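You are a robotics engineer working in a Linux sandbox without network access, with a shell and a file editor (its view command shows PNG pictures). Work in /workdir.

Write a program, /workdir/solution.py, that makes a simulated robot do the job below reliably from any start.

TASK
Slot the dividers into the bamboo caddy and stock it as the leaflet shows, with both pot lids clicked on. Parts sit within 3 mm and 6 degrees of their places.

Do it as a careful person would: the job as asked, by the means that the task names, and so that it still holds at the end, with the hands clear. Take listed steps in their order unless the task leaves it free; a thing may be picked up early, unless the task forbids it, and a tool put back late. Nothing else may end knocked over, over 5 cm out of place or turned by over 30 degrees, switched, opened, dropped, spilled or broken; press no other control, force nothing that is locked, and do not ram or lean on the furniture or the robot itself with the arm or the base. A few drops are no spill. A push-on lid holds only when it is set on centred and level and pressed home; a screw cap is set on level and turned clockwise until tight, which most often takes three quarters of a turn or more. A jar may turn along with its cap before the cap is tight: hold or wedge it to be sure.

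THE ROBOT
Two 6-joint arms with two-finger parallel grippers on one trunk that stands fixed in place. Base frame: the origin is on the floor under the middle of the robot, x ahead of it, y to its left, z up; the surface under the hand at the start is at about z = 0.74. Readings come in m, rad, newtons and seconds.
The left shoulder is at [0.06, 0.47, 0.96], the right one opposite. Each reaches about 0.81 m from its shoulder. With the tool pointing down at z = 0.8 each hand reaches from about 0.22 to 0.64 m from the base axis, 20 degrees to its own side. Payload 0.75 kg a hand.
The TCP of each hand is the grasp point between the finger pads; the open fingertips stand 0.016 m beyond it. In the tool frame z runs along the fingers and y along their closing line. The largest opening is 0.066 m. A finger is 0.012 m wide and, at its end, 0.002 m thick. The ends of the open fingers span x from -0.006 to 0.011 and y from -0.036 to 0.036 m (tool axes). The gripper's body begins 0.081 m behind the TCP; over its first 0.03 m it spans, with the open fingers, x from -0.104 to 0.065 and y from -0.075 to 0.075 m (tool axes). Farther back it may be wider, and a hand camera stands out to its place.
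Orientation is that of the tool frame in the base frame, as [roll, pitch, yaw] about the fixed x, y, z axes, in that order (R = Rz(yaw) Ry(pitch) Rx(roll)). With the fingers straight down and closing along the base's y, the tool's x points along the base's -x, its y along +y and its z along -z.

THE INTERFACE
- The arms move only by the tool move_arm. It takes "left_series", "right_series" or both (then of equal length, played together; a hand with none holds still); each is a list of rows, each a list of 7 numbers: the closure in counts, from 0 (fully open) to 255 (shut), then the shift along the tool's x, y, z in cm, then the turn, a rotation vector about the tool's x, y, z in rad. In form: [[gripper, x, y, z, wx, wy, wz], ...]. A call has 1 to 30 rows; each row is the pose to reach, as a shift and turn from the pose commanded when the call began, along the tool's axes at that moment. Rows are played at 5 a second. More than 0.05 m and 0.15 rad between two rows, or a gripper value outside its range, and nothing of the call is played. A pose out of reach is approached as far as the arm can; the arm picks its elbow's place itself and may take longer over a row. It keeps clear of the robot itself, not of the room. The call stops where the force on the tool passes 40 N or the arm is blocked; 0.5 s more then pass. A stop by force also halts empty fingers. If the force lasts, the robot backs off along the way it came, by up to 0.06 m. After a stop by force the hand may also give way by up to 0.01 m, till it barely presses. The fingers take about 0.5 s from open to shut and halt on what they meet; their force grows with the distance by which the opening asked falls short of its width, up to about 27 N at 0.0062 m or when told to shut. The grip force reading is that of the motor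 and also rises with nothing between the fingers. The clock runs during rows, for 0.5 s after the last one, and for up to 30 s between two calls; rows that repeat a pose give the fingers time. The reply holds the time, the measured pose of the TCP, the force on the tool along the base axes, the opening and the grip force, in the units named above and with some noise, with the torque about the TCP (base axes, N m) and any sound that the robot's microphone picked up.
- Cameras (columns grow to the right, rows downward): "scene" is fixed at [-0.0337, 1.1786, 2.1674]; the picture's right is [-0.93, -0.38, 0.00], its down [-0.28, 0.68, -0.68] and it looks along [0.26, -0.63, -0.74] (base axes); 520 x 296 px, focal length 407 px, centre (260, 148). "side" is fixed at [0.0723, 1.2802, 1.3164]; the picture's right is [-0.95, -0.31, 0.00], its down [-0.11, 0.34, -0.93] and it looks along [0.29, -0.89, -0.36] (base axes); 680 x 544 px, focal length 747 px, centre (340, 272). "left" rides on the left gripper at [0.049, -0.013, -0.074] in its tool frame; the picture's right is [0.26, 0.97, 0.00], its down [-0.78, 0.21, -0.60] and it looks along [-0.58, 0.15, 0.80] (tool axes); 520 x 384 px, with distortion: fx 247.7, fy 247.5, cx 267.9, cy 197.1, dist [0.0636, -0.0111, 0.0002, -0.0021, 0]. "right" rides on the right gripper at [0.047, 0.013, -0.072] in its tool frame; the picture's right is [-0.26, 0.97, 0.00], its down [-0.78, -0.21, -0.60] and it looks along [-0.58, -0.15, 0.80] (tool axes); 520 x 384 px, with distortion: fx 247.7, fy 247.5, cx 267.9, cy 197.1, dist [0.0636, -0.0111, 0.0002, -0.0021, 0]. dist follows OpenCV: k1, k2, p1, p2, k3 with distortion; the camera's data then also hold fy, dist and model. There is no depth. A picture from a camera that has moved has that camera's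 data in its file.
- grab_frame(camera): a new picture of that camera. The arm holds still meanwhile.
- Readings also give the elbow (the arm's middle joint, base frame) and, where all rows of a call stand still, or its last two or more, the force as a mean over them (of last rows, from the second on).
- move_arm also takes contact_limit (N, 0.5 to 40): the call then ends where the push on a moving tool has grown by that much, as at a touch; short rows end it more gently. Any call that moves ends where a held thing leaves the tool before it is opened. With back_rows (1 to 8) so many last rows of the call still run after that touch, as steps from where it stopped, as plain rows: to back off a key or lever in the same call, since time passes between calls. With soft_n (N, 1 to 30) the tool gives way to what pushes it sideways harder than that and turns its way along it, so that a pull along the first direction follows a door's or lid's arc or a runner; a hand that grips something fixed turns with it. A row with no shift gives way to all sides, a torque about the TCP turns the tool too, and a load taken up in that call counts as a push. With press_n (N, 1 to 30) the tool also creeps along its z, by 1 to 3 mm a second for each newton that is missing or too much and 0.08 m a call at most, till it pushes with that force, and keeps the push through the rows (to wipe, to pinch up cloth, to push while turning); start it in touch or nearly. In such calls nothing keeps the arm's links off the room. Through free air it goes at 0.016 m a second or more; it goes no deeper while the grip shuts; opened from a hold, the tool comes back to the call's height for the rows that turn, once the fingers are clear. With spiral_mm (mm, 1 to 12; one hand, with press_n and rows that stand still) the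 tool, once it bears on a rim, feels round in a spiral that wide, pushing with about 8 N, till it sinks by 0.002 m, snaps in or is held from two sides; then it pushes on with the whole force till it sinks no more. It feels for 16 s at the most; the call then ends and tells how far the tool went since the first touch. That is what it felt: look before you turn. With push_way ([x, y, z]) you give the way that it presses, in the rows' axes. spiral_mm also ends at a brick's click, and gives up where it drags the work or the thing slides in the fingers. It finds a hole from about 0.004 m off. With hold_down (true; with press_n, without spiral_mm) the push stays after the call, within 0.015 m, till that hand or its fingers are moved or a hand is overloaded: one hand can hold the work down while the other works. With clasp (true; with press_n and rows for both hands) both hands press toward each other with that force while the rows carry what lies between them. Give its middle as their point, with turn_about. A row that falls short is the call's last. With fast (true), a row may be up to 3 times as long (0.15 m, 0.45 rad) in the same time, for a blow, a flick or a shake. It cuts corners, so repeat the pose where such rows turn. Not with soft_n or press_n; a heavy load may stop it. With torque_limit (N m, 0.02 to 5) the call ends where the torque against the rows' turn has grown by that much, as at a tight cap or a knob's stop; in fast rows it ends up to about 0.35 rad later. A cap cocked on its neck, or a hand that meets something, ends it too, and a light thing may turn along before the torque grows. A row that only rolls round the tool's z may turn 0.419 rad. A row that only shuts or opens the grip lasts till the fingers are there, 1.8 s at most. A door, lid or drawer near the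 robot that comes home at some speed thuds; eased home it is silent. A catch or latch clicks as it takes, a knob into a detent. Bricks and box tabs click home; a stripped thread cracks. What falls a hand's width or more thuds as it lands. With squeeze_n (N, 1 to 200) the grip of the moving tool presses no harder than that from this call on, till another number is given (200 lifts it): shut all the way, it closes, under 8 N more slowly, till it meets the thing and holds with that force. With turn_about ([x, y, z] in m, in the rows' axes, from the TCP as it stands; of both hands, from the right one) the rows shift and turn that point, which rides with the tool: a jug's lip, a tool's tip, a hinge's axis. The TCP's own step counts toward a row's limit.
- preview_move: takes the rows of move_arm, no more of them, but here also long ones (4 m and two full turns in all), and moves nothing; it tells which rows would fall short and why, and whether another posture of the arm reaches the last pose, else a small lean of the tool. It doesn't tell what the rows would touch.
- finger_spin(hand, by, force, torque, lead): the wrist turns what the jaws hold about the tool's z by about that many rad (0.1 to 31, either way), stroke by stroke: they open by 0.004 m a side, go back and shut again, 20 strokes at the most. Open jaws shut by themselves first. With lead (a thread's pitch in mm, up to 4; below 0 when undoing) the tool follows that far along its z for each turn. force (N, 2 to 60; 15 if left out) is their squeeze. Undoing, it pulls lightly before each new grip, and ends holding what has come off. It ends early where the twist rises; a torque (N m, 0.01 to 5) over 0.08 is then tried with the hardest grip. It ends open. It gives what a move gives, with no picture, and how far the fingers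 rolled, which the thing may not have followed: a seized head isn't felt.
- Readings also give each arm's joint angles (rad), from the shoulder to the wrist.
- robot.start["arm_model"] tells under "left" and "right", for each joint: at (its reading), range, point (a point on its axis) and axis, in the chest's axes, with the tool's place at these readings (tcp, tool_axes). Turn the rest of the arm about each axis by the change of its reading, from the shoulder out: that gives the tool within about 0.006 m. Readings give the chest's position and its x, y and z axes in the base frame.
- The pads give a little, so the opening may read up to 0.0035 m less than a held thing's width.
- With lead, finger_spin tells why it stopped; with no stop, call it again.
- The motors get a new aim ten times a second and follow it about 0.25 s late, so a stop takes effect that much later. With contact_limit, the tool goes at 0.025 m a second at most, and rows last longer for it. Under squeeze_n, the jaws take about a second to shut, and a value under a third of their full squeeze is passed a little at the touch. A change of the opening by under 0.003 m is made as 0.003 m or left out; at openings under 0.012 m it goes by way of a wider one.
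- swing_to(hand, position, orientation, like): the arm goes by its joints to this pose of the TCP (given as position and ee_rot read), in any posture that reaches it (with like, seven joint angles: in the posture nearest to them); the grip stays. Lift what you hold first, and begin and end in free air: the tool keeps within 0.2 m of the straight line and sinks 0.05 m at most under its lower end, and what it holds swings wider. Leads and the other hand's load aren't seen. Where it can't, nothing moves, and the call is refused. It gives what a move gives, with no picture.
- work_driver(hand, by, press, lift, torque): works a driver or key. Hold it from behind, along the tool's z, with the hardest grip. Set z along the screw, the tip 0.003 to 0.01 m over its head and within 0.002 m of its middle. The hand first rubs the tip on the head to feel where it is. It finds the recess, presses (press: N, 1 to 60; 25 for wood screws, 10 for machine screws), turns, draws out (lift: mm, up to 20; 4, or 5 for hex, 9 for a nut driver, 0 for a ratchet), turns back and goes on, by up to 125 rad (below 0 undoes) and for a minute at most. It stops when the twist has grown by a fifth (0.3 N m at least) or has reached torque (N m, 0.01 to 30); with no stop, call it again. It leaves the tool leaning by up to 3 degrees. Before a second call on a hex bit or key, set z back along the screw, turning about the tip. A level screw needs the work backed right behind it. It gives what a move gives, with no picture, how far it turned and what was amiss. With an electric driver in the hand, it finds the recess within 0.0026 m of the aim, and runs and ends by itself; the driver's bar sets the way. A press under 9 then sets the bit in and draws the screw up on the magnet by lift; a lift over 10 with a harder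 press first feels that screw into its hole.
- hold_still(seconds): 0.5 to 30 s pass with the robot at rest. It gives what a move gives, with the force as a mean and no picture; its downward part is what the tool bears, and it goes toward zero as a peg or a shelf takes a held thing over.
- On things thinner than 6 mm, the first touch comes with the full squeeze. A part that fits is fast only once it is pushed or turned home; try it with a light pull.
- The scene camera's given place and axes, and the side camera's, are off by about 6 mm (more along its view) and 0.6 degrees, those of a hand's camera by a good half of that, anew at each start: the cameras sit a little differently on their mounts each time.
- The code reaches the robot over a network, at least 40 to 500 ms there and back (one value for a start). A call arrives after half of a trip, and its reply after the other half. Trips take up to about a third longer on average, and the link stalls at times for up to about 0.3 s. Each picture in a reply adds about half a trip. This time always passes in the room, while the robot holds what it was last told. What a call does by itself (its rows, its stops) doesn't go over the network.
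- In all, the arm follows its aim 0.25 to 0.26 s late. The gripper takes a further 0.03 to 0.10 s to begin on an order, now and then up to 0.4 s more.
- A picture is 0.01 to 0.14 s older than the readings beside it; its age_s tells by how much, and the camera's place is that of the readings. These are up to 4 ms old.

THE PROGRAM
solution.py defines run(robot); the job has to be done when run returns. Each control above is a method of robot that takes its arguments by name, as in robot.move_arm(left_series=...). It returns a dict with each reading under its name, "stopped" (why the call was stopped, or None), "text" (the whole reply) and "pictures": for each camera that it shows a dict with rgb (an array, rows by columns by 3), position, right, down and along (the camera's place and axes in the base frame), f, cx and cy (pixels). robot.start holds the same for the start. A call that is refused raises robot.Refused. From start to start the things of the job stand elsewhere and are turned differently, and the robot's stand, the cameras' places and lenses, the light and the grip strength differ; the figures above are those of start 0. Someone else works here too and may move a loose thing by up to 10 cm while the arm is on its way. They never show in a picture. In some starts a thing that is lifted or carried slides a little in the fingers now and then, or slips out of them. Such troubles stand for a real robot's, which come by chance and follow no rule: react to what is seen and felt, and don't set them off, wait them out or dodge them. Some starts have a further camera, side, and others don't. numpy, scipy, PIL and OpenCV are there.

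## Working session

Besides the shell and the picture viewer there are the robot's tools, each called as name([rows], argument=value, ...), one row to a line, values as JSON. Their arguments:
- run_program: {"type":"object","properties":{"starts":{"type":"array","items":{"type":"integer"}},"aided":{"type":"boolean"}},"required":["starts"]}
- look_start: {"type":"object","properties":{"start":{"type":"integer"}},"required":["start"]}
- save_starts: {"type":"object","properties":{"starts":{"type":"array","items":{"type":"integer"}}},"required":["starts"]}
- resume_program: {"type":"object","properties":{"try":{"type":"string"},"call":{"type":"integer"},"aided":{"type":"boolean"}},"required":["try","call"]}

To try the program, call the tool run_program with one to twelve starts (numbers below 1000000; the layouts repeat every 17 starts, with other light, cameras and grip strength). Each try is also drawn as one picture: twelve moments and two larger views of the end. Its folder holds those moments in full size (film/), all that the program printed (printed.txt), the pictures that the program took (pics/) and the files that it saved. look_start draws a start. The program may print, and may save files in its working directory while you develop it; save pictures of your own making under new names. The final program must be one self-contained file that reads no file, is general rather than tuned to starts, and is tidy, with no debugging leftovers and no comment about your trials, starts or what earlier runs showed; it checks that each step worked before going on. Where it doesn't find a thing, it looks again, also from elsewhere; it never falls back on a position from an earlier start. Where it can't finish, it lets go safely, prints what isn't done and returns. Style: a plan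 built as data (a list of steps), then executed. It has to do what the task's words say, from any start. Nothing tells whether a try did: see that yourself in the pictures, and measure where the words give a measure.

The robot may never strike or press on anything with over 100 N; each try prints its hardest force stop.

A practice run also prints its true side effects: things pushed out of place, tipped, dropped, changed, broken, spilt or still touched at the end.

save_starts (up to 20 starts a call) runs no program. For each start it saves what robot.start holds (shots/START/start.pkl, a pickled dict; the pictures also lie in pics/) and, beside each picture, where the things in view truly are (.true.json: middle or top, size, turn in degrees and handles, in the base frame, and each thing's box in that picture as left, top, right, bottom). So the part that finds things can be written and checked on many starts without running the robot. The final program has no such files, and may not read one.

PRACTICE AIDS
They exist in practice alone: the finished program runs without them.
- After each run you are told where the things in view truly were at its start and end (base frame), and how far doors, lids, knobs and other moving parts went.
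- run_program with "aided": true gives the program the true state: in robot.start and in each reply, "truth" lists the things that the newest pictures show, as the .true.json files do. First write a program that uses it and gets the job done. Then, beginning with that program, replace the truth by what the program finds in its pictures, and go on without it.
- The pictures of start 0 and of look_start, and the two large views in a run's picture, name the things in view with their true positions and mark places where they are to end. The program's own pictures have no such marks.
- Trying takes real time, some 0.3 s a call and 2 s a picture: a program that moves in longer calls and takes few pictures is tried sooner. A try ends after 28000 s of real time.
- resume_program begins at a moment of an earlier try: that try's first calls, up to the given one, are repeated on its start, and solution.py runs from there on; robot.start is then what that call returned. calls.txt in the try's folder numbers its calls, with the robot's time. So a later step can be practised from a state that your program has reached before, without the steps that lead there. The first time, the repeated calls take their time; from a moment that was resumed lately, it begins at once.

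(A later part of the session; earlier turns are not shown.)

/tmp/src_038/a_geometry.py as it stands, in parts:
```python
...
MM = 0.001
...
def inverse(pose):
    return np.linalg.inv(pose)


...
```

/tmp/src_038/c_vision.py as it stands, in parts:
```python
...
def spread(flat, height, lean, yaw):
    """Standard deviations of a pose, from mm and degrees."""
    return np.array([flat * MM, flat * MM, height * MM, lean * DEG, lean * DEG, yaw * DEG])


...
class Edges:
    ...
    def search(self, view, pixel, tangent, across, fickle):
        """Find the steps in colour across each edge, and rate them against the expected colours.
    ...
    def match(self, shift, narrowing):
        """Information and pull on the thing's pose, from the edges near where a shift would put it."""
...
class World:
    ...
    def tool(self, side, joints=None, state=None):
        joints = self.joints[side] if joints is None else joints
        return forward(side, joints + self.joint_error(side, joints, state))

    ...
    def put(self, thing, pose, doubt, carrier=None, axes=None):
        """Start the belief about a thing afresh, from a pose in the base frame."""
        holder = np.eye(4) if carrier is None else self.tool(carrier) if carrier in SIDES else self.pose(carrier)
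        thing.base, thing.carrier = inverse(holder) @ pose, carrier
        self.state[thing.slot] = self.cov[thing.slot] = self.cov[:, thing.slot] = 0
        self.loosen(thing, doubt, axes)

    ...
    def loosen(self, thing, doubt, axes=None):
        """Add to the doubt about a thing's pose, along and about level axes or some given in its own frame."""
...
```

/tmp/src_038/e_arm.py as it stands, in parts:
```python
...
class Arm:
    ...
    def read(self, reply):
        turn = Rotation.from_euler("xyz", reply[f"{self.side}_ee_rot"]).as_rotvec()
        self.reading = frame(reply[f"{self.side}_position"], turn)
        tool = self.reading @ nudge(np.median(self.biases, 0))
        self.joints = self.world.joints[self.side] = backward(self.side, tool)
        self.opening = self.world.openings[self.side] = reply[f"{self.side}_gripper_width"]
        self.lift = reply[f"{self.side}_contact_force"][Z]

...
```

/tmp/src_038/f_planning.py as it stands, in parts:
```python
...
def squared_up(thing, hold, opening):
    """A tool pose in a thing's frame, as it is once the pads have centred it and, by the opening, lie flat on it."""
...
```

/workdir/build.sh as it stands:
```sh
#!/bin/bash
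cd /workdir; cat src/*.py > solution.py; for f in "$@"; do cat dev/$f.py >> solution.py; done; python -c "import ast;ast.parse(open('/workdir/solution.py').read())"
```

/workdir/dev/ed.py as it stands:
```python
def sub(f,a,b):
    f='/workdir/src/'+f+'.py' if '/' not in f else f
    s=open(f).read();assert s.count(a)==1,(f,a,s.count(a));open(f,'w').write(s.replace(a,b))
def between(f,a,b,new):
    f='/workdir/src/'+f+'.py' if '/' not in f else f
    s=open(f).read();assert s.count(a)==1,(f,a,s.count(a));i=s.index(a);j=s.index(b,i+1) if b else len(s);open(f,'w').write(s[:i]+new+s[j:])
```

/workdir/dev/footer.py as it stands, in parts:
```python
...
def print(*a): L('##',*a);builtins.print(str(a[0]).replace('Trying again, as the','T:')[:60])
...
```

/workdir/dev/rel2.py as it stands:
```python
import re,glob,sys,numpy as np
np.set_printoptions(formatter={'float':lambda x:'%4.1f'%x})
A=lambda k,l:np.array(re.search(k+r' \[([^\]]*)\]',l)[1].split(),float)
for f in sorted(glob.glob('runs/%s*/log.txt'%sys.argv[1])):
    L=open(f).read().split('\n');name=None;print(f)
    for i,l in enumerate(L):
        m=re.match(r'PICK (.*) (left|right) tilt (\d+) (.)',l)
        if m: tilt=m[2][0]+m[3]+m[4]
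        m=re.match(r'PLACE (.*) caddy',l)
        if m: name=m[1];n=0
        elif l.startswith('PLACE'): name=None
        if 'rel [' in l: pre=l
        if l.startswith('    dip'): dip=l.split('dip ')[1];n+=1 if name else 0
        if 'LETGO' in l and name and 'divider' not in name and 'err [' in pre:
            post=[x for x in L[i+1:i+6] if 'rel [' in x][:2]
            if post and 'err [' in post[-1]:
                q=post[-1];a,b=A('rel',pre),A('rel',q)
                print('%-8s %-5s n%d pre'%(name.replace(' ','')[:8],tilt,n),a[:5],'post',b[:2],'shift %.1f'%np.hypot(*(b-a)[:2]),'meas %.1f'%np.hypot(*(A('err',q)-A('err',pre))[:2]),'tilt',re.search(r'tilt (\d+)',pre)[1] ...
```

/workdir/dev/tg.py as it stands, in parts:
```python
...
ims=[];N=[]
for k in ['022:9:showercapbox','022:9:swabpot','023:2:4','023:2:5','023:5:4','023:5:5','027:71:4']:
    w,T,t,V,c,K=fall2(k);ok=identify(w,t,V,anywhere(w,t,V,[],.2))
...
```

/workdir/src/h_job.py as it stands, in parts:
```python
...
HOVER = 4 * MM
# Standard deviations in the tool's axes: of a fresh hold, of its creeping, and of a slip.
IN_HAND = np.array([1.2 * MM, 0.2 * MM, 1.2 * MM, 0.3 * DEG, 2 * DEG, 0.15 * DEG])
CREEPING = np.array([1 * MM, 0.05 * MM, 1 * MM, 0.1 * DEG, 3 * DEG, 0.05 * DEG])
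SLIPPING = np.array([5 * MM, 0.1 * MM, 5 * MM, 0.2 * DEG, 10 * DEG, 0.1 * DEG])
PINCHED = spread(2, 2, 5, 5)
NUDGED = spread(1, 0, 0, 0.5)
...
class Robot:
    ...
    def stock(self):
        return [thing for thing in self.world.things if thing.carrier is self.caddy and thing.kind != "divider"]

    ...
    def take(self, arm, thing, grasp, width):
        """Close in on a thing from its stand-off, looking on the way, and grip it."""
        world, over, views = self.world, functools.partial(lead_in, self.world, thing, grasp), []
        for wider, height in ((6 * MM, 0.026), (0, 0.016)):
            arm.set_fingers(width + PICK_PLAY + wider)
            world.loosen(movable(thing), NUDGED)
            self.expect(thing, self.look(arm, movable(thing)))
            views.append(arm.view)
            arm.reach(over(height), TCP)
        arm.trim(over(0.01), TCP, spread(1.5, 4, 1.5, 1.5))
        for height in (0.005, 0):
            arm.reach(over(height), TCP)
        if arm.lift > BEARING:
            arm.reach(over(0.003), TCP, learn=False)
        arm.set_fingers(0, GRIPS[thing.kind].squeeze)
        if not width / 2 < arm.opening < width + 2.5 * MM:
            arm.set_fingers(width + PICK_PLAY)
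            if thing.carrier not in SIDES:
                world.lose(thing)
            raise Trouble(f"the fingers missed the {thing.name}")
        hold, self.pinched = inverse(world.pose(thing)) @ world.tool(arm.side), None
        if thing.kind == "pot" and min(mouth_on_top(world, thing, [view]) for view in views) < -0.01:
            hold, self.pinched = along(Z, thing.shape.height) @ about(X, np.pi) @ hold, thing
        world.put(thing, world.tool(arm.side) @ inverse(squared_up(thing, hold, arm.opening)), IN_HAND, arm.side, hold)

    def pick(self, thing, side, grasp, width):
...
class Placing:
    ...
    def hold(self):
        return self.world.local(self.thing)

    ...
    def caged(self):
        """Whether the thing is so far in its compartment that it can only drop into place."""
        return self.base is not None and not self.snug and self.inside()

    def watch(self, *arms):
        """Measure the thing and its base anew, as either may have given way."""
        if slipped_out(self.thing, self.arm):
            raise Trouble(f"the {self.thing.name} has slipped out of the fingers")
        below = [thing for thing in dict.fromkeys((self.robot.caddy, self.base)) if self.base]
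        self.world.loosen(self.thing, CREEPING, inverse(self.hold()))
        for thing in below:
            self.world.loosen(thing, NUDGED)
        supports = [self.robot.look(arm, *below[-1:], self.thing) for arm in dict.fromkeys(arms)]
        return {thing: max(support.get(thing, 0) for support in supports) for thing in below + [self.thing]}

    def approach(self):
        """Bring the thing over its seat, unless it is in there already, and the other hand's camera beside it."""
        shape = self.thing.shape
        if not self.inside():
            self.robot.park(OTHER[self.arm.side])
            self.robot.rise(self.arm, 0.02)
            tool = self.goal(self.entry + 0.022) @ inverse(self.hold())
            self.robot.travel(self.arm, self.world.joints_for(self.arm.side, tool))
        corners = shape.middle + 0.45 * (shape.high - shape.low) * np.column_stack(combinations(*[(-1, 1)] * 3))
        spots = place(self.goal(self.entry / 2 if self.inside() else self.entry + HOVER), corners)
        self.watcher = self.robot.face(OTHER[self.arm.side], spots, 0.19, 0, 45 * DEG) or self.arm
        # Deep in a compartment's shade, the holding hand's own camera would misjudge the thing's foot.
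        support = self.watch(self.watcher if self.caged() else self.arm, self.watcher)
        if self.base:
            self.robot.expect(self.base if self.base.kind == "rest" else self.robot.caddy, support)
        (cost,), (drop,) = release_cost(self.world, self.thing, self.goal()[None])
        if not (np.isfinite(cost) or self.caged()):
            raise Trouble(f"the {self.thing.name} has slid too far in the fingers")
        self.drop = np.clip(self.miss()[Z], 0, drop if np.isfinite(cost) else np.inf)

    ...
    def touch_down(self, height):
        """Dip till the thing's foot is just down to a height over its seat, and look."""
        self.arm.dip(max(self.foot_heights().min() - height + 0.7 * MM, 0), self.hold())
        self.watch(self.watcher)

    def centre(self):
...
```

```bash
cd /workdir && cat > dev/rel3.py <<'EOF'
import re,glob,sys,numpy as np
A=lambda k,l:np.array(re.search(k+r' \[([^\]]*)\]',l)[1].split(),float)
R=[]
for f in sorted(glob.glob('runs/0*/log.txt')):
    if not int(sys.argv[1])<=int(f[5:8])<=int(sys.argv[2]): continue
    L=open(f).read().split('\n');name=None
    for i,l in enumerate(L):
        m=re.match(r'PLACE (.*) caddy',l)
        if m: name=m[1];S=[]
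        elif l.startswith('PLACE'): name=None
        if name and 'rel [' in l and 'hand [' in l: S.append(l)
        if 'LETGO' in l and name and 'divider' not in name and S:
            post=[x for x in L[i+1:i+6] if 'rel [' in x][:2]
            if post:
                again=A('rel',S[0])[2]<5
                R.append(('box' if 'box' in name else 'pot' if 'pot' in name else 'bottle',again,A('hand',S[-1])[:2],(A('rel',post[-1])-A('rel',S[-1]))[:2],A('hand',S[0 if again else min(1,len(S)-1)])[:2],A('hand',S[0])[:2]))
for k in('bottle','box','pot'):
  for ag in(False,True):
    H,S,H1,H0=(np.array([r[j] for r in R if r[:2]==(k,ag)]).reshape(-1,2) for j in(2,3,4,5));h=np.hypot(*H.T)
    for a,b in((0,1.5),(1.5,3),(3,6),(6,99)):
        m=(h>=a)&(h<b)
        if m.sum(): print(k,'again' if ag else 'first','hand %g-%g'%(a,b),m.sum(),'slope %.2f'%((H[m]*S[m]).sum()/(H[m]**2).sum()),'rms shift %.2f'%np.sqrt((S[m]**2).sum(1).mean()),'rigid %.2f'%np.sqrt(((S+H)[m]**2).sum(1).mean()),'own cam %.2f'%np.sqrt(((S+H-H0)[m]**2).sum(1).mean()),'frozen after approach %.2f'%np.sqrt(((S+H-H1)[m]**2).sum(1).mean()))
EOF
python dev/rel3.py 20 41; sed -n '/def loosen/,/def /p;/def refit/,/^    def /p;/def measure/,/^    def /p' src/c_vision.py
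```

```text
bottle first hand 0-1.5 113 slope -0.51 rms shift 1.39 rigid 1.38 own cam 2.01 frozen after approach 1.36
bottle first hand 1.5-3 24 slope -0.53 rms shift 1.80 rigid 1.74 own cam 1.29 frozen after approach 1.39
bottle first hand 3-6 7 slope -0.04 rms shift 0.67 rigid 4.95 own cam 5.65 frozen after approach 5.25
bottle first hand 6-99 2 slope 0.01 rms shift 0.45 rigid 8.23 own cam 4.47 frozen after approach 5.16
bottle again hand 0-1.5 95 slope -0.73 rms shift 1.20 rigid 1.06 own cam 1.95 frozen after approach 1.95
bottle again hand 1.5-3 33 slope -0.85 rms shift 2.12 rigid 1.28 own cam 2.45 frozen after approach 2.45
bottle again hand 3-6 15 slope -0.50 rms shift 2.89 rigid 2.91 own cam 2.86 frozen after approach 2.86
bottle again hand 6-99 2 slope -0.80 rms shift 9.79 rigid 4.30 own cam 3.64 frozen after approach 3.64
box first hand 0-1.5 56 slope -1.06 rms shift 1.38 rigid 1.11 own cam 1.27 frozen after approach 1.09
box first hand 1.5-3 12 slope -0.52 rms shift 1.64 rigid 1.57 own cam 1.16 frozen after approach 1.20
box first hand 3-6 2 slope -0.10 rms shift 0.56 rigid 4.20 own cam 4.45 frozen after approach 4.81
box first hand 6-99 6 slope 0.23 rms shift 4.09 rigid 12.71 own cam 12.93 frozen after approach 12.80
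box again hand 0-1.5 31 slope -0.79 rms shift 1.10 rigid 0.94 own cam 1.36 frozen after approach 1.36
box again hand 1.5-3 5 slope -0.70 rms shift 1.38 rigid 0.71 own cam 1.10 frozen after approach 1.10
box again hand 3-6 3 slope -0.27 rms shift 1.72 rigid 3.54 own cam 4.03 frozen after approach 4.03
box again hand 6-99 1 slope -0.22 rms shift 2.60 rigid 9.43 own cam 6.81 frozen after approach 6.81
pot first hand 0-1.5 58 slope -0.61 rms shift 1.19 rigid 1.12 own cam 1.41 frozen after approach 1.39
pot first hand 1.5-3 14 slope -0.58 rms shift 2.12 rigid 1.96 own cam 1.76 frozen after approach 1.69
pot first hand 3-6 6 slope -0.72 rms shift 4.03 rigid 2.60 own cam 1.73 frozen after approach 1.59
pot first hand 6-99 2 slope -0.11 rms shift 2.28 rigid 7.24 own cam 7.78 frozen after approach 7.61
pot again hand 0-1.5 45 slope -0.44 rms shift 0.80 rigid 0.84 own cam 1.06 frozen after approach 1.06
pot again hand 1.5-3 16 slope -0.27 rms shift 1.06 rigid 1.68 own cam 1.40 frozen after approach 1.40
pot again hand 3-6 3 slope -0.25 rms shift 1.51 rigid 2.80 own cam 2.17 frozen after approach 2.17
pot again hand 6-99 1 slope 0.10 rms shift 0.81 rigid 8.34 own cam 5.87 frozen after approach 5.87
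    def loosen(self, thing, doubt, axes=None):
        """Add to the doubt about a thing's pose, along and about level axes or some given in its own frame."""
        if axes is None:
            pose = self.pose(thing)
            axes = frame(thing.shape.middle, unit(np.cross((0, 0, 1), pose[Z, :3])) * lean_of(pose))
        steps = step_of(axes @ nudge(1e-3 * np.diag(doubt)) @ inverse(axes)) * 1e3
        steps[:, 5] *= thing.kind not in ROUND
        self.cov[thing.slot, thing.slot] += steps.T @ steps

    def arrive(self, view):
    def measure(self, view, things):
        """Fit things to a picture's edges. Gives the share of edges found, for each thing in view."""
        self.arrive(view)
        support = {}
        while things:
            edges, measurement = self.fit(view, things)
            support.update({thing: found.support for thing, found in edges.items()})
            things = [thing for thing in edges if support[thing] >= SEEN]
            if things and len(things) == len(edges):
                self.update(*measurement)
                break
        return support

    def refit(self, view, thing, support, doubt, swing=0.0):
    def refit(self, view, thing, support, doubt, swing=0.0):
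        """Fit a thing again as if it had jumped, and keep that if it explains the picture clearly better.

        The doubt about a held thing is in the tool's axes, and it may have swung between the pads.
        """
        before = thing.base, self.state.copy(), self.cov.copy()
        thing.base = about(Y, swing) @ thing.base
        self.loosen(thing, doubt, inverse(self.local(thing)) if thing.carrier in SIDES else None)
        again = self.measure(view, [thing]).get(thing, 0)
        if again > max(support + 0.12, WELL_SEEN if swing else SEEN):
            return again
        thing.base, self.state, self.cov = before
        return support

    def fit(self, view, things):
```

```bash
cd /workdir && python dev/rel3.py 20 39 | grep -v "6-99"; echo; python dev/rel3.py 40 41; sed -n '/^class World/,/def arrive/p' src/c_vision.py | head -120; sed -n '/def arrive/,/def measure/p' src/c_vision.py; grep -n "^[A-Z_, ]* = " src/c_vision.py
```

```text
bottle first hand 0-1.5 100 slope -0.44 rms shift 1.34 rigid 1.38 own cam 2.06 frozen after approach 1.35
bottle first hand 1.5-3 21 slope -0.62 rms shift 1.84 rigid 1.60 own cam 1.30 frozen after approach 1.38
bottle first hand 3-6 7 slope -0.04 rms shift 0.67 rigid 4.95 own cam 5.65 frozen after approach 5.25
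bottle again hand 0-1.5 61 slope -0.78 rms shift 1.30 rigid 1.16 own cam 2.33 frozen after approach 2.33
bottle again hand 1.5-3 20 slope -0.92 rms shift 2.27 rigid 1.40 own cam 2.91 frozen after approach 2.91
bottle again hand 3-6 8 slope -0.31 rms shift 2.51 rigid 3.68 own cam 3.65 frozen after approach 3.65
box first hand 0-1.5 48 slope -1.03 rms shift 1.40 rigid 1.14 own cam 1.23 frozen after approach 1.12
box first hand 1.5-3 11 slope -0.50 rms shift 1.63 rigid 1.63 own cam 1.15 frozen after approach 1.19
box first hand 3-6 2 slope -0.10 rms shift 0.56 rigid 4.20 own cam 4.45 frozen after approach 4.81
box again hand 0-1.5 15 slope -0.76 rms shift 1.27 rigid 1.19 own cam 1.75 frozen after approach 1.75
box again hand 1.5-3 1 slope -0.64 rms shift 1.46 rigid 0.92 own cam 2.26 frozen after approach 2.26
box again hand 3-6 2 slope -0.09 rms shift 1.25 rigid 3.61 own cam 4.91 frozen after approach 4.91
pot first hand 0-1.5 53 slope -0.64 rms shift 1.23 rigid 1.15 own cam 1.45 frozen after approach 1.43
pot first hand 1.5-3 13 slope -0.50 rms shift 1.99 rigid 1.98 own cam 1.74 frozen after approach 1.68
pot first hand 3-6 4 slope -0.71 rms shift 4.05 rigid 2.98 own cam 1.92 frozen after approach 1.69
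pot again hand 0-1.5 26 slope -0.47 rms shift 0.80 rigid 0.83 own cam 1.23 frozen after approach 1.23
pot again hand 1.5-3 15 slope -0.27 rms shift 1.08 rigid 1.68 own cam 1.44 frozen after approach 1.44
pot again hand 3-6 1 slope 0.29 rms shift 1.10 rigid 4.21 own cam 3.51 frozen after approach 3.51

bottle first hand 0-1.5 13 slope -0.99 rms shift 1.67 rigid 1.42 own cam 1.57 frozen after approach 1.46
bottle first hand 1.5-3 3 slope -0.16 rms shift 1.53 rigid 2.48 own cam 1.26 frozen after approach 1.46
bottle again hand 0-1.5 34 slope -0.65 rms shift 0.98 rigid 0.85 own cam 0.93 frozen after approach 0.93
bottle again hand 1.5-3 13 slope -0.75 rms shift 1.84 rigid 1.08 own cam 1.48 frozen after approach 1.48
bottle again hand 3-6 7 slope -0.75 rms shift 3.27 rigid 1.62 own cam 1.53 frozen after approach 1.53
box first hand 0-1.5 8 slope -1.36 rms shift 1.24 rigid 0.90 own cam 1.48 frozen after approach 0.88
box first hand 1.5-3 1 slope -0.91 rms shift 1.70 rigid 0.73 own cam 1.30 frozen after approach 1.28
box again hand 0-1.5 16 slope -0.81 rms shift 0.90 rigid 0.61 own cam 0.86 frozen after approach 0.86
box again hand 1.5-3 4 slope -0.72 rms shift 1.36 rigid 0.64 own cam 0.50 frozen after approach 0.50
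box again hand 3-6 1 slope -0.41 rms shift 2.40 rigid 3.41 own cam 0.63 frozen after approach 0.63
box again hand 6-99 1 slope -0.22 rms shift 2.60 rigid 9.43 own cam 6.81 frozen after approach 6.81
pot first hand 0-1.5 5 slope -0.23 rms shift 0.50 rigid 0.74 own cam 0.87 frozen after approach 0.83
pot first hand 1.5-3 1 slope -1.87 rms shift 3.41 rigid 1.70 own cam 1.92 frozen after approach 1.78
pot first hand 3-6 2 slope -0.73 rms shift 3.98 rigid 1.58 own cam 1.27 frozen after approach 1.37
pot again hand 0-1.5 19 slope -0.41 rms shift 0.79 rigid 0.86 own cam 0.76 frozen after approach 0.76
pot again hand 1.5-3 1 slope -0.32 rms shift 0.80 rigid 1.68 own cam 0.61 frozen after approach 0.61
pot again hand 3-6 2 slope -0.50 rms shift 1.68 rigid 1.70 own cam 0.96 frozen after approach 0.96
pot again hand 6-99 1 slope 0.10 rms shift 0.81 rigid 8.34 own cam 5.87 frozen after approach 5.87
class World:
    """The filter: poses of the things, and how each arm truly stands for given readings."""

    def __init__(self, things):
        self.things = things
        arm = np.concatenate([JOINT_OFFSET, JOINT_SAG, JOINT_WOBBLE, MOUNT_ERROR])
        self.arm_slot = {side: np.arange(24).reshape(4, 6) + 24 * i for i, side in enumerate(SIDES)}
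        for i, thing in enumerate(things):
            thing.slot = slice(48 + 6 * i, 54 + 6 * i)
        self.cov = np.diag(np.concatenate([arm, arm, np.zeros(6 * len(things))]) ** 2)
        self.state = np.zeros(len(self.cov))
        self.joints = {side: np.zeros(6) for side in SIDES}
        self.pictured, self.openings = dict(self.joints), dict.fromkeys(SIDES, 0.0)
        self.table = None

    def joint_error(self, side, joints, state=None):
        """What has to be added to the joints' readings."""
        state = self.state if state is None else state
        offset, sag, wobble, _ = np.moveaxis(state[..., self.arm_slot[side]], -2, 0)
        heights = (forward(side, joints[..., None, :] + 0.01 * np.eye(7, 6)) @ (-0.02, 0, -0.09, 1))[..., Z]
        return offset + wobble + sag * (heights[..., 6:] - heights[..., :6]) / 0.01

    def tool(self, side, joints=None, state=None):
        joints = self.joints[side] if joints is None else joints
        return forward(side, joints + self.joint_error(side, joints, state))

    def joints_for(self, side, tool):
        """The readings at which a hand truly has a pose."""
        joints = backward(side, tool)
        return joints - self.joint_error(side, joints - self.joint_error(side, joints))

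    def camera(self, view, state=None):
        state = self.state if state is None else state
        return self.tool(view.side, view.joints, state) @ view.mount @ nudge(state[..., self.arm_slot[view.side][3]])

    def local(self, thing, state=None):
        """A thing's pose in its carrier's frame."""
        state = self.state if state is None else state
        return thing.base if thing.slot is None else thing.base @ nudge(state[..., thing.slot])

    def pose(self, thing, view=None, state=None):
        own = self.local(thing, state)
        if thing.carrier in SIDES:
            return self.tool(thing.carrier, view.joints if view and view.side == thing.carrier else None, state) @ own
        return own if thing.carrier is None else self.pose(thing.carrier, view, state) @ own

    def place_on(self, carrier, pose):
        """A pose in the base frame, from one on a thing or on the table."""
        return pose if carrier is None else self.pose(carrier) @ pose

    def knows(self, thing):
        return thing.base is not None and (not isinstance(thing.carrier, Thing) or self.knows(thing.carrier))

    def found(self):
        return [thing for thing in self.things if self.knows(thing)]

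    def riders(self, thing):
        """What stands in or on a thing, directly or not."""
        direct = [other for other in self.things if other.carrier is thing and other.base is not None]
        return direct + [rider for other in direct for rider in self.riders(other)]

    def mark_table(self):
        """The table reaches at least as far as the things that stand on it: keep the outline round them."""
        corners = [place(self.pose(thing), thing.shape.corners) for thing in self.found() if thing.kind != "leaflet"]
        self.table = ConvexHull(np.concatenate(corners)[:, :2]).equations

    def blinds(self, side):
        """The parts of the robot that may be in a hand's way or view: its platform and the other hand."""
        platform = Thing("robot", "robot", "hand", PLATFORM, base=on_table(0, 0))
        return [platform] + hand_parts(self.tool(OTHER[side]), self.openings[OTHER[side]])

    def scene(self, view, state=None):
        """Everything that a picture may show, with its pose in the camera's frame."""
        back = inverse(self.camera(view, state))
        return {thing: back @ self.pose(thing, view, state) for thing in self.found() + [view.hand] + view.blinds}

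    def shows(self, view, thing, points):
        """The pixels of some points of a thing, and which of them nothing hides."""
        poses = self.scene(view)
        points = place(poses[thing], points)
        pixels = view.project(points)
        seen = (points[:, Z] > 0.02) & (view.sample(view.framed, pixels[None])[0] > 0.99)
        depth, _ = Edges.render(view.rays(pixels[seen]), poses, np.zeros(3))
        seen[seen] = depth > points[seen, Z] - 2 * MM
        return pixels, seen

    def put(self, thing, pose, doubt, carrier=None, axes=None):
        """Start the belief about a thing afresh, from a pose in the base frame."""
        holder = np.eye(4) if carrier is None else self.tool(carrier) if carrier in SIDES else self.pose(carrier)
        thing.base, thing.carrier = inverse(holder) @ pose, carrier
        self.state[thing.slot] = self.cov[thing.slot] = self.cov[:, thing.slot] = 0
        self.loosen(thing, doubt, axes)

    def lose(self, thing):
        """Give up the belief about a thing, but remember where it was."""
        thing.last, thing.base, thing.carrier = self.pose(thing), None, None

    def turn(self, thing, angle):
        """Count a symmetric thing's yaw from another side of it."""
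        change = np.eye(len(self.state))
        change[thing.slot, thing.slot] = block_diag(*[about(Z, -angle)[:3, :3]] * 2)
        thing.base = thing.base @ about(Z, angle)
        self.state, self.cov = change @ self.state, change @ self.cov @ change.T

    def loosen(self, thing, doubt, axes=None):
        """Add to the doubt about a thing's pose, along and about level axes or some given in its own frame."""
        if axes is None:
            pose = self.pose(thing)
            axes = frame(thing.shape.middle, unit(np.cross((0, 0, 1), pose[Z, :3])) * lean_of(pose))
        steps = step_of(axes @ nudge(1e-3 * np.diag(doubt)) @ inverse(axes)) * 1e3
        steps[:, 5] *= thing.kind not in ROUND
        self.cov[thing.slot, thing.slot] += steps.T @ steps

    def arrive(self, view):
    def arrive(self, view):
        """The wobble of the last picture fades as the joints move on."""
        wobble = self.arm_slot[view.side][2]
        left = np.exp(-length(view.joints - self.pictured[view.side]) / 0.5)
        self.pictured[view.side] = view.joints
        self.state[wobble] *= left
        self.cov[wobble] *= left
        self.cov[:, wobble] *= left
        self.cov[wobble, wobble] += (1 - left ** 2) * JOINT_WOBBLE ** 2

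    def linearised(self, view, things):
        """How the things' poses, as the camera sees them, change with the state."""
        states = self.state + 1e-5 * np.eye(len(self.state) + 1, len(self.state))
        back = inverse(self.camera(view, states))
        poses = [back @ self.pose(thing, view, states) for thing in things]
        return np.vstack([step_of(inverse(pose[-1]) @ pose[:-1]).T / 1e-5 for pose in poses])

    def update(self, slopes, information, pull, slack):
        """Fold in a measurement of poses in the camera's frame, given in information form."""
        shared = self.cov @ slopes.T
        gain = shared @ inverse(np.eye(len(slopes)) + information @ (slopes @ shared + slack))
        self.state += gain @ pull
        self.cov -= gain @ information @ shared.T
        self.cov = (self.cov + self.cov.T) / 2

    def find_fingers(self, views):
        """Learn a camera's mount from the fingers, which alone stay put in all its pictures."""
        blend = copy.copy(views[0])
        blend.rgb = np.median([view.rgb for view in views], 0)
        hand, slot = blend.hand, self.arm_slot[blend.side][3]
        for _ in range(2):
            self.cov[np.ix_(slot, slot)] = np.diag(MOUNT_ERROR ** 2)
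            self.measure(blend, [hand])

    def measure(self, view, things):
4:OPPONENT = np.array([[1, 1, 1], [1, -1, 0], [0.5, 0.5, -1]], np.float32).T * np.float32([1 / 3, 1, 1])
5:GRID = 4 * MM
6:GRID_X, GRID_Y = np.meshgrid(np.arange(0.1, 0.95, GRID), np.arange(-0.72, 0.72, GRID))
102:JOINT_OFFSET = np.array([1, 1, 1, 4, 4, 4]) * DEG
103:JOINT_SAG = np.array([0, 1.5, 1.5, 3, 3, 3]) * DEG
104:JOINT_WOBBLE = np.array([0.06, 0.06, 0.06, 0.12, 0.12, 0.12]) * DEG
105:MOUNT_ERROR = np.array([3 * MM, 3 * MM, 6 * MM, 0.2 * DEG, 0.2 * DEG, 0.35 * DEG])
114:PICTURE_ERROR = spread(0.15, 0.3, 0.2, 0.1)
115:NEAR = 0.2
116:TRIALS = np.random.default_rng(0).normal(size=(3000, 6))
117:SIDE_STEP = 2
118:TELLING = np.array([0.15, 1, 1])  # brightness tells less about an edge than hue does
119:GLIMPSED, SEEN, WELL_SEEN = 0.3, 0.4, 0.62  # shares of a thing's edges that a picture bears out
120:ROUND = ("bottle", "pot", "closed pot", "lid")
```

```bash
cd /workdir/dev && python - <<'EOF'
from ed import *
sub('h_job','''# Standard deviations in the tool's axes: of a fresh hold, of its creeping, and of a slip.
''','''# Standard deviations in the tool's axes: of a fresh hold, of its creeping, of a slip, and of an untouched hold.
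''')
sub('h_job','''PINCHED = spread(''','''STEADY = CREEPING / 8
PINCHED = spread(''')
sub('h_job','''    def watch(self, *arms):''','''    def watch(self, *arms, creep=CREEPING):''')
sub('h_job','''self.world.loosen(self.thing, CREEPING, inverse''','''self.world.loosen(self.thing, creep, inverse''')
sub('h_job','''        support = self.watch(self.watcher if self.caged() else self.arm, self.watcher)
''','''        support = self.watch(self.watcher, creep=STEADY) if self.caged() else self.watch(self.arm, self.watcher)
''')
sub('h_job','''0.7 * MM, 0), self.hold())
        self.watch(self.watcher)
''','''MM, 0), self.hold())
        self.watch(self.watcher, creep=STEADY)
''')
sub('h_job','''        world.put(thing, world.tool(arm.side) @ inverse(squared_up(thing, hold, arm.opening)), IN_HAND, arm.side, hold)
''','''        doubt = IN_HAND / 3 if thing in self.stock() else IN_HAND
        world.put(thing, world.tool(arm.side) @ inverse(squared_up(thing, hold, arm.opening)), doubt, arm.side, hold)
''')
EOF
cd .. && sed -i 's/re.findall(r.=(\\d+).,pre)\[-1\]/([0]+re.findall(r"=(\\d+)",pre))[-1]/' dev/rel2.py && ./build.sh footer tight
```

```text
(no output)
```

run_program(starts=[17000,17009], aided=true)

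```text
start 17000: the program ran to its end; ended at 2643 s after 1392 calls; force stops 0; side effects: none; picture: runs/042_start17000/film.png
truly, at the start (base frame, m): bamboo caddy middle [0.489, 0.038, 0.762], turned 99.0 degrees; long divider middle [0.291, 0.063, 0.764], turned -89.0 degrees; short divider middle [0.28, 0.272, 0.764], turned -121.0 degrees; short divider middle [0.314, 0.251, 0.764], turned -121.0 degrees; short divider middle [0.349, 0.231, 0.764], turned -121.0 degrees; mini shampoo middle [0.395, -0.171, 0.785], turned 46.0 degrees; mini conditioner middle [0.519, -0.362, 0.785], turned 123.0 degrees; mini shower gel middle [0.42, -0.313, 0.785], turned -63.0 degrees; mini lotion middle [0.492, -0.219, 0.785], turned 17.0 degrees; swab pot middle [0.308, 0.453, 0.769], turned 145.0 degrees; cotton pad pot middle [0.542, 0.272, 0.769], turned -177.0 degrees; shower cap box middle [0.357, -0.003, 0.77], turned -101.0 degrees; bath cube box middle [0.337, -0.358, 0.77], turned 175.0 degrees; pot lid middle [0.485, 0.474, 0.754], turned -179.0 degrees; pot lid middle [0.369, 0.365, 0.754], turned 98.0 degrees; slotted rest middle [0.314, 0.251, 0.748], turned -121.0 degrees
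truly, at the end (base frame, m): bamboo caddy middle [0.494, 0.041, 0.762], turned 99.0 degrees; long divider middle [0.493, 0.041, 0.766], turned -81.0 degrees; short divider middle [0.485, 0.091, 0.766], turned -171.0 degrees; short divider middle [0.494, 0.04, 0.766], turned -171.0 degrees; short divider middle [0.502, -0.009, 0.766], turned -171.0 degrees; mini shampoo middle [0.481, -0.038, 0.793], turned 72.0 degrees; mini conditioner middle [0.472, 0.012, 0.793], turned 132.0 degrees; mini shower gel middle [0.463, 0.062, 0.793], turned -24.0 degrees; mini lotion middle [0.457, 0.112, 0.793], turned 86.0 degrees; swab pot middle [0.531, -0.03, 0.777], turned 29.0 degrees; cotton pad pot middle [0.506, 0.12, 0.777], turned 179.0 degrees; shower cap box middle [0.523, 0.019, 0.778], turned -81.0 degrees; bath cube box middle [0.515, 0.07, 0.778], turned -170.0 degrees; pot lid middle [0.506, 0.12, 0.813], turned 115.0 degrees; pot lid middle [0.531, -0.03, 0.813], turned 103.0 degrees; slotted rest middle [0.313, 0.252, 0.748], turned -121.0 degrees
False 0.7/1.4 1.5/1.7 0.9/1.2 0.7/0.7 0.8/1.7 1.5/1.7 1.1/2.7 1.2/0.5
False 1.1/0.7 0.5/1.1 0.7/1.7 0.9/0.7 0.2/1.1 0.3/0.3 0.4/0.7 0.2/0.9
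The caddy is stocked and both lids are clicked on.
gap 16 elbow 41 calls 1392 clock 2642.6 cpu 201 wall 1880

start 17009: the program ran to its end; ended at 2256 s after 1211 calls; force stops 0; side effects: none; picture: runs/042_start17009/film.png
truly, at the start (base frame, m): bamboo caddy middle [0.415, 0.154, 0.762], turned -95.0 degrees; long divider middle [0.229, 0.132, 0.764], turned -87.0 degrees; short divider middle [0.268, 0.362, 0.764], turned -92.0 degrees; short divider middle [0.308, 0.361, 0.764], turned -92.0 degrees; short divider middle [0.348, 0.359, 0.764], turned -92.0 degrees; mini shampoo middle [0.388, -0.123, 0.785], turned -76.0 degrees; mini conditioner middle [0.28, -0.208, 0.785], turned -95.0 degrees; mini shower gel middle [0.325, -0.298, 0.785], turned 55.0 degrees; mini lotion middle [0.545, 0.204, 0.785], turned -46.0 degrees; swab pot middle [0.493, 0.485, 0.769], turned 117.0 degrees; cotton pad pot middle [0.279, 0.564, 0.769], turned 71.0 degrees; shower cap box middle [0.28, -0.015, 0.77], turned 128.0 degrees; bath cube box middle [0.489, -0.183, 0.77], turned -149.0 degrees; pot lid middle [0.322, 0.491, 0.754], turned -44.0 degrees; pot lid middle [0.518, 0.34, 0.754], turned -175.0 degrees; slotted rest middle [0.229, 0.132, 0.748], turned -87.0 degrees
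truly, at the end (base frame, m): bamboo caddy middle [0.416, 0.153, 0.762], turned -95.0 degrees; long divider middle [0.417, 0.153, 0.766], turned -95.0 degrees; short divider middle [0.412, 0.102, 0.766], turned 175.0 degrees; short divider middle [0.416, 0.153, 0.766], turned 175.0 degrees; short divider middle [0.421, 0.203, 0.766], turned 175.0 degrees; mini shampoo middle [0.448, 0.227, 0.793], turned -5.0 degrees; mini conditioner middle [0.444, 0.176, 0.793], turned -115.0 degrees; mini shower gel middle [0.442, 0.123, 0.793], turned 63.0 degrees; mini lotion middle [0.435, 0.075, 0.793], turned -66.0 degrees; swab pot middle [0.398, 0.233, 0.777], turned 73.0 degrees; cotton pad pot middle [0.384, 0.081, 0.777], turned -25.0 degrees; shower cap box middle [0.393, 0.179, 0.778], turned 175.0 degrees; bath cube box middle [0.389, 0.13, 0.778], turned 174.0 degrees; pot lid middle [0.384, 0.081, 0.813], turned -138.0 degrees; pot lid middle [0.398, 0.233, 0.813], turned 170.0 degrees; slotted rest middle [0.31, 0.361, 0.748], turned -92.0 degrees
False 1.0/1.4 0.4/0.5 1.4/1.3 1.5/1.0 1.3/1.4 0.3/0.6 0.7/0.9 1.0/1.0
False 0.7/0.1 0.3/0.5 2.7/3.7 0.5/0.4 1.4/1.6 0.5/0.6 1.4/1.9 1.8/2.1
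The caddy is stocked and both lids are clicked on.
gap 14 elbow 38 calls 1211 clock 2256.0 cpu 202 wall 1680
```

```bash
cd /workdir && python dev/rel.py 42 | grep -v "lean\|  z "; python dev/rel2.py 042 | awk '{for(i=1;i<=NF;i++) if($i=="shift" && $(i+1)>1.4) print}' | cut -c1-170
```

```text
bottle 21 pre [0.6 1.1] shift [0.4 1.1] final [0.8 2.3] >1.8 0.14
    tilt 0 5 shift [0.6 0.9] final>1.8 0.0
    tilt 12 5 shift [0.4 1. ] final>1.8 0.2
    tilt 22 5 shift [0.5 0.6] final>1.8 0.2
    tilt 30 4 shift [0.3 0.7] final>1.8 0.0
    tilt 37 1 shift [2.1 2.1] final>1.8 1.0
    tilt 44 1 shift [0.4 0.4] final>1.8 0.0
    again 13 shift [0.4 0.8] final>1.8 0.15
    first 8 shift [0.5 1.5] final>1.8 0.12
box 9 pre [0.6 1. ] shift [1.  1.8] final [0.7 2.2] >1.8 0.22
    tilt 0 1 shift [0.4 0.4] final>1.8 0.0
    tilt 22 5 shift [1.7 1.9] final>1.8 0.4
    tilt 30 2 shift [0.6 0.7] final>1.8 0.0
    tilt 37 1 shift [1. 1.] final>1.8 0.0
    again 5 shift [1.7 1.9] final>1.8 0.4
    first 4 shift [0.9 1.1] final>1.8 0.0
pot 18 pre [0.7 1.1] shift [0.7 1.2] final [1. 2.] >1.8 0.17
    tilt 0 3 shift [0.9 1.4] final>1.8 0.33
    tilt 12 9 shift [0.8 0.9] final>1.8 0.11
    tilt 22 1 shift [3.1 3.1] final>1.8 1.0
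    tilt 30 5 shift [0.4 0.7] final>1.8 0.0
    again 14 shift [0.7 1. ] final>1.8 0.14
    first 4 shift [0.5 2.4] final>1.8 0.25
padpot   l22v  n2 pre [ 0.1 -0.9  1.8 -0.1  0.2] post [ 0.8  2.1] shift 3.1 meas 2.2 tilt 3 hand [-0.8 -3.1] s 68 L149 5.3 > 2.8 [0 1 6]
shampoo  l37v  n2 pre [-0.5 -0.3  0.1  0.2 -0.6] post [-2.2 -1.5] shift 2.1 meas 1.4 tilt 1 hand [-0.4 -0.5] s 68 L50 4.7 > 4.0 [-7  9  4]
showerca l22v  n1 pre [-0.3 -0.3 -0.3  0.4 -0.2] post [-2.2 -0.3] shift 1.9 meas 1.9 tilt 1 hand [ 2.4  0.0] s 96 L197 4.6 > 3.8 [-11  13   4]
showerca l22v  n2 pre [-0.1 -0.9 -0.9  0.1 -1.1] post [-1.9 -1.0] shift 1.8 meas 1.3 tilt 0 hand [ 3.9 -0.0] s 96 L203 5.4 > 5.6 [-4  4  6]
showerca l22v  n3 pre [ 1.0 -0.1 -0.2  0.3 -1.0] post [-0.7  0.2] shift 1.7 meas 1.6 tilt 1 hand [ 5.2  0.0] s 92 L210 5.6 > 5.4 [-5  5  4]
swabpot  l0v   n2 pre [ 0.8 -0.2  0.1  0.2  0.2] post [ 2.1 -1.0] shift 1.5 meas 0.4 tilt 0 hand [-0.2 -0.1] s 93 L224 4.4 > 3.3 [-2  2  4]
```

```bash
cd /workdir && python dev/rel2.py 042 | awk '{s=$0; sub(/.*post \[/,"",s); sub(/\].*/,"",s); split(s,a," "); if (a[1]*a[1]+a[2]*a[2]>3.2 || $0~/runs/) print}' | cut -c1-170; awk '/INSPECT/{q=1} /PICK shower/{p=1} /PICK (cond|lotion|swab|pad|lid|bath|sham)/{p=0} /INSPECT/{p=0} p&&q' runs/042_start17009/log.txt | cut -c1-170 | sed 's/showergel/g/; s/showercapbox/b/; s/hand \[/h[/' | tail -100
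```

```text
runs/042_start17000/log.txt
padpot   l22v  n2 pre [ 0.1 -0.9  1.8 -0.1  0.2] post [ 0.8  2.1] shift 3.1 meas 2.2 tilt 3 hand [-0.8 -3.1] s 68 L149 5.3 > 2.8 [0 1 6]
shampoo  r22v  n4 pre [ 1.5  2.3 -0.1  0.5 -0.1] post [ 1.4  1.8] shift 0.5 meas 1.2 tilt 1 hand [ 0.2  0.1] s 85 L204 4.5 > 3.7 [-6 -5  2]
lotion   l12v  n4 pre [ 1.1 -1.6  1.9 -0.4 -0.1] post [ 1.5 -1.7] shift 0.4 meas 0.4 tilt 1 hand [ 0.1  0.3] s 91 L244 5.5 > 2.8 [-3  2  3]
runs/042_start17009/log.txt
shampoo  l37v  n2 pre [-0.5 -0.3  0.1  0.2 -0.6] post [-2.2 -1.5] shift 2.1 meas 1.4 tilt 1 hand [-0.4 -0.5] s 68 L50 4.7 > 4.0 [-7  9  4]
showerca l22v  n1 pre [-0.3 -0.3 -0.3  0.4 -0.2] post [-2.2 -0.3] shift 1.9 meas 1.9 tilt 1 hand [ 2.4  0.0] s 96 L197 4.6 > 3.8 [-11  13   4]
showerca l22v  n2 pre [-0.1 -0.9 -0.9  0.1 -1.1] post [-1.9 -1.0] shift 1.8 meas 1.3 tilt 0 hand [ 3.9 -0.0] s 96 L203 5.4 > 5.6 [-4  4  6]
swabpot  l12v  n3 pre [ 1.1  0.7  0.2  0.2 -0.5] post [ 1.7  0.7] shift 0.6 meas 0.6 tilt 1 hand [ 0.6 -0.0] s 89 L217 4.6 > 3.6 [ 2 -2  5]
swabpot  l0v   n2 pre [ 0.8 -0.2  0.1  0.2  0.2] post [ 2.1 -1.0] shift 1.5 meas 0.4 tilt 0 hand [-0.2 -0.1] s 93 L224 4.4 > 3.3 [-2  2  4]
PICK shower gel left tilt 0 v [0.0 0.0 89.5] call 834 t 1589.6
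  look 179 l longd=40 g=86 padpot=44 | err [-3.6 0.0 -0.2] tilt 0 z [8.0 98.0]
    reach z=123.3 [-0.2 -0.1 0.5 -0.1 0.1 0.1] F [ 3 -3  6]
  look 180 l longd=34 g=76 | err [-3.4 -0.2 -0.2] tilt 0 z [8.0 98.0]
    reach z=113.3 [-1.0 0.4 1.3 -0.3 -0.3 -0.2] F [-13  12   2]
    trim 2
    reach z=102.3 [-0.1 0.3 -0.4 -0.1 0.4 -0.1] F [0 1 5]
    reach z=97.3 [1.4 -0.1 -0.1 0.1 0.5 -0.2] F [-3  2  5]
    fingers -> 21.8 15.3
PLACE shower gel caddy [25.5 25.5 8.0] call 850
  look 181 r g=89 | rel [-0.5 0.0 -0.3 0.1 -0.1 -0.1] h[-0.0 0.0 0.1 0.0] | err [-3.5 0.2 -0.0] tilt 0 z [8.0 98.0]
    reach z=12.2 [-0.8 0.8 -1.8 0.2 -0.0 -0.1] F [ 3 -5 -9]
    trim 3
    dip 4.0 went 3.6 [-3  2  6]
  look 182 r g=77 | rel [-1.0 1.2 -0.5 0.7 0.2 -0.0] h[-0.1 0.3 0.1 0.1] | err [-2.8 -0.0 -0.2] tilt 1 z [8.0 98.0]
    reach z=12.2 [0.1 1.2 -2.2 0.6 -0.0 -0.0] F [ 7 -8 -8]
    trim 4
    dip 4.0 went 3.5 [-7  7  5]
  look 183 r g=87 | rel [-1.7 1.9 -0.2 0.3 -0.1 -0.1] h[-0.2 0.7 0.2 0.1] | err [-2.8 -0.2 0.0] tilt 0 z [8.0 98.0]
    reach z=12.2 [0.3 0.9 0.7 -0.1 -0.5 -0.2] F [10 -8 -6]
    trim 1
    dip 5.1 went 4.1 [-10  10   2]
  look 184 r g=92 | rel [0.8 -1.2 0.3 0.0 -0.4 -0.1] h[-0.2 0.7 0.2 0.2] | err [-3.1 0.3 -0.4] tilt 1 z [8.0 99.0]
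    reach z=12.2 [-0.1 0.7 0.2 0.4 -0.2 -0.1] F [ 6 -4 -9]
    trim 1
    dip 6.8 went 5.7 [-1  1  4]
  look 185 r g=89 | rel [0.3 0.1 0.5 0.4 -0.2 -0.0] h[-0.2 0.6 0.3 0.2] | err [-3.7 0.3 0.7] tilt 0 z [8.0 99.0]
  LETGO drop 0
    reach z=121.5 [0.6 0.4 -0.8 0.1 0.2 -0.0] F [ 0  0 -9]
  look 186 l longd=42 g=82 | rel [0.3 -0.5 -0.0 -0.0 -0.0 -0.0] | err [-4.0 0.2 0.2] tilt 0 z [8.0 98.0]
  look 187 r g=86 | rel [0.2 -0.5 0.0 -0.0 -0.0 -0.0] | err [-3.9 0.2 0.2] tilt 0 z [8.0 98.0]
PICK shower cap box left tilt 22 v [-14.8 0.0 70.7] call 906 t 1713.4
  look 194 l b=92 | err [-4.0 -0.2 0.1] tilt 0 z [8.0 68.0]
    reach z=104.8 [-0.3 0.1 0.4 0.0 0.0 0.1] F [-2  2  5]
  look 195 l conditioner=44 b=96 | err [-4.1 0.0 0.1] tilt 0 z [8.0 68.0]
    reach z=94.8 [0.3 -0.9 -0.3 0.0 0.1 -0.0] F [ 4 -4  5]
    trim 1
    reach z=83.8 [0.8 -0.8 0.9 -0.0 0.4 -0.1] F [ 2 -4  6]
    reach z=78.8 [-0.4 0.1 -0.9 0.1 -0.1 -0.3] F [ 1 -1  4]
    fingers -> 39.0 6.1
PLACE shower cap box caddy [-25.5 -25.5 8.0] call 919
  look 196 l g=40 b=95 | rel [0.9 -0.7 -0.6 -0.3 -0.9 0.1] h[1.8 -0.0 -0.3 -0.9] | err [-4.1 1.2 -0.4] tilt 0 z [8.0 68.0]
    reach z=12.2 [-0.2 -0.1 -0.8 0.2 -0.2 0.1] F [  8 -11  -7]
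    trim 3
    dip 4.6 went 3.8 [-11  13   4]
  look 197 l g=42 b=96 | rel [-0.3 -0.3 -0.3 0.4 -0.2 0.1] h[2.4 0.0 -0.6 -1.2] | err [-4.0 2.3 -1.1] tilt 1 z [8.0 69.0]
  LETGO drop 0
    reach z=105.1 [-0.1 0.3 0.2 0.1 0.2 -0.1] F [ -1   0 -10]
  look 198 l conditioner=40 b=95 | rel [-2.2 -0.3 -0.1 0.0 -0.0 0.6] | err [-3.5 0.5 0.1] tilt 0 z [8.0 68.0]
PICK shower cap box left tilt 22 v [-14.8 0.0 70.7] call 929 t 1763.0
  look 199 l b=95 | err [-3.6 0.3 0.0] tilt 0 z [8.0 68.0]
    reach z=104.7 [0.3 0.0 -0.2 0.2 0.0 0.1] F [ 1 -2  4]
  look 200 l conditioner=42 b=96 | err [-3.5 0.6 -0.0] tilt 0 z [8.0 68.0]
    reach z=94.6 [0.1 -1.5 -0.2 0.1 0.0 0.0] F [ 1 -2  5]
    trim 1
    reach z=83.6 [0.3 0.5 -0.1 -0.1 -0.1 -0.1] F [ 3 -3  6]
    reach z=78.6 [-0.5 -0.0 -1.7 0.0 0.0 -0.2] F [ 2 -4  7]
    fingers -> 39.0 6.3
PLACE shower cap box caddy [-25.5 -25.5 8.0] call 940
  look 201 l longd=37 g=12 b=81 | rel [-0.6 1.2 -0.5 0.3 -0.9 0.6] h[1.8 -0.0 0.0 -0.9] | err [-3.8 0.7 -0.3] tilt 0 z [8.0 68.0]
    reach z=12.2 [-0.4 0.2 -0.3 -0.2 0.0 -0.1] F [  7 -10  -6]
    trim 4
    dip 4.9 went 4.4 [-8 10  1]
    refit g 16->53 [2.1 1.4 0.0 -0.0 0.0 0.0]
  look 202 l b=93 | rel [0.6 -1.2 -0.6 -0.2 -0.5 -0.1] h[2.6 -0.0 -0.2 -1.2] | err [-3.4 1.8 -0.4] tilt 1 z [8.0 69.0]
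    reach z=12.2 [-0.7 0.2 -0.1 0.1 -0.2 -0.1] F [ -2   1 -10]
    trim 1
    dip 5.4 went 5.6 [-4  4  6]
  look 203 l g=43 b=96 | rel [-0.1 -0.9 -0.9 0.1 -1.1 0.1] h[3.9 -0.0 -0.1 -2.2] | err [-3.8 1.9 -0.7] tilt 0 z [8.0 68.0]
  LETGO drop 0
    reach z=102.7 [0.4 -0.1 -1.0 0.1 0.3 -0.1] F [  0   1 -10]
    refit g 6->64 [-0.6 -3.4 -0.0 0.0 0.0 0.0]
  look 204 l conditioner=31 b=97 | rel [-1.9 -1.0 -0.1 0.0 -0.0 -0.2] | err [-3.6 0.6 0.1] tilt 0 z [8.0 68.0]
PICK shower cap box left tilt 22 v [-14.8 0.0 70.7] call 955 t 1810.0
  look 205 l b=95 | err [-3.7 0.4 0.0] tilt 0 z [8.0 68.0]
    reach z=104.7 [0.0 -0.5 1.0 -0.1 0.1 0.0] F [ 2 -3  6]
  look 206 l b=97 | err [-3.7 0.6 -0.0] tilt 0 z [8.0 68.0]
    reach z=94.7 [0.0 -0.2 -0.1 0.1 -0.1 -0.2] F [ 1 -2  6]
    trim 1
    reach z=83.7 [0.7 0.4 0.9 -0.1 -0.3 0.0] F [-1  1  4]
    reach z=78.7 [0.1 0.4 -0.1 -0.3 -0.1 -0.1] F [-3  2  4]
    fingers -> 39.0 6.8
PLACE shower cap box caddy [-25.5 -25.5 8.0] call 966
  look 207 l conditioner=41 g=40 b=94 | rel [-0.2 -0.5 -0.5 0.3 -0.9 -0.3] h[1.7 -0.0 -0.5 -0.9] | err [-4.1 1.8 -0.3] tilt 0 z [8.0 68.0]
    reach z=12.2 [-0.4 -1.1 1.4 -0.3 -0.3 -0.2] F [ 13 -16  -6]
    trim 3
    dip 5.3 went 5.4 [-9 11  4]
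  look 208 l b=93 | rel [2.0 0.9 -0.8 -0.1 -0.9 -0.2] h[2.5 -0.0 -0.6 -1.4] | err [-3.5 2.3 -0.6] tilt 0 z [8.0 68.0]
    reach z=12.2 [-0.7 0.6 0.5 0.0 0.1 0.1] F [ 5 -6 -8]
    trim 2
    dip 4.2 went 4.6 [-2  1  5]
  look 209 l b=93 | rel [2.4 0.5 -0.9 0.3 -0.7 -0.1] h[3.9 -0.0 -0.6 -2.5] | err [-4.0 1.7 -0.7] tilt 0 z [8.0 68.0]
    reach z=12.2 [-0.6 0.3 -0.1 0.1 0.1 0.0] F [ 9 -9 -8]
    trim 1
    dip 5.6 went 5.4 [-5  5  4]
  look 210 l g=40 b=92 | rel [1.0 -0.1 -0.2 0.3 -1.0 -0.1] h[5.2 0.0 -0.5 -3.6] | err [-3.2 2.3 -1.0] tilt 1 z [9.0 69.0]
  LETGO drop 0
    reach z=103.2 [0.6 -0.2 -1.2 0.1 0.3 0.2] F [ 0  0 -9]
  look 211 l b=95 | rel [-0.7 0.2 -0.1 -0.0 -0.0 0.6] | err [-3.7 0.8 0.1] tilt 0 z [8.0 68.0]
```

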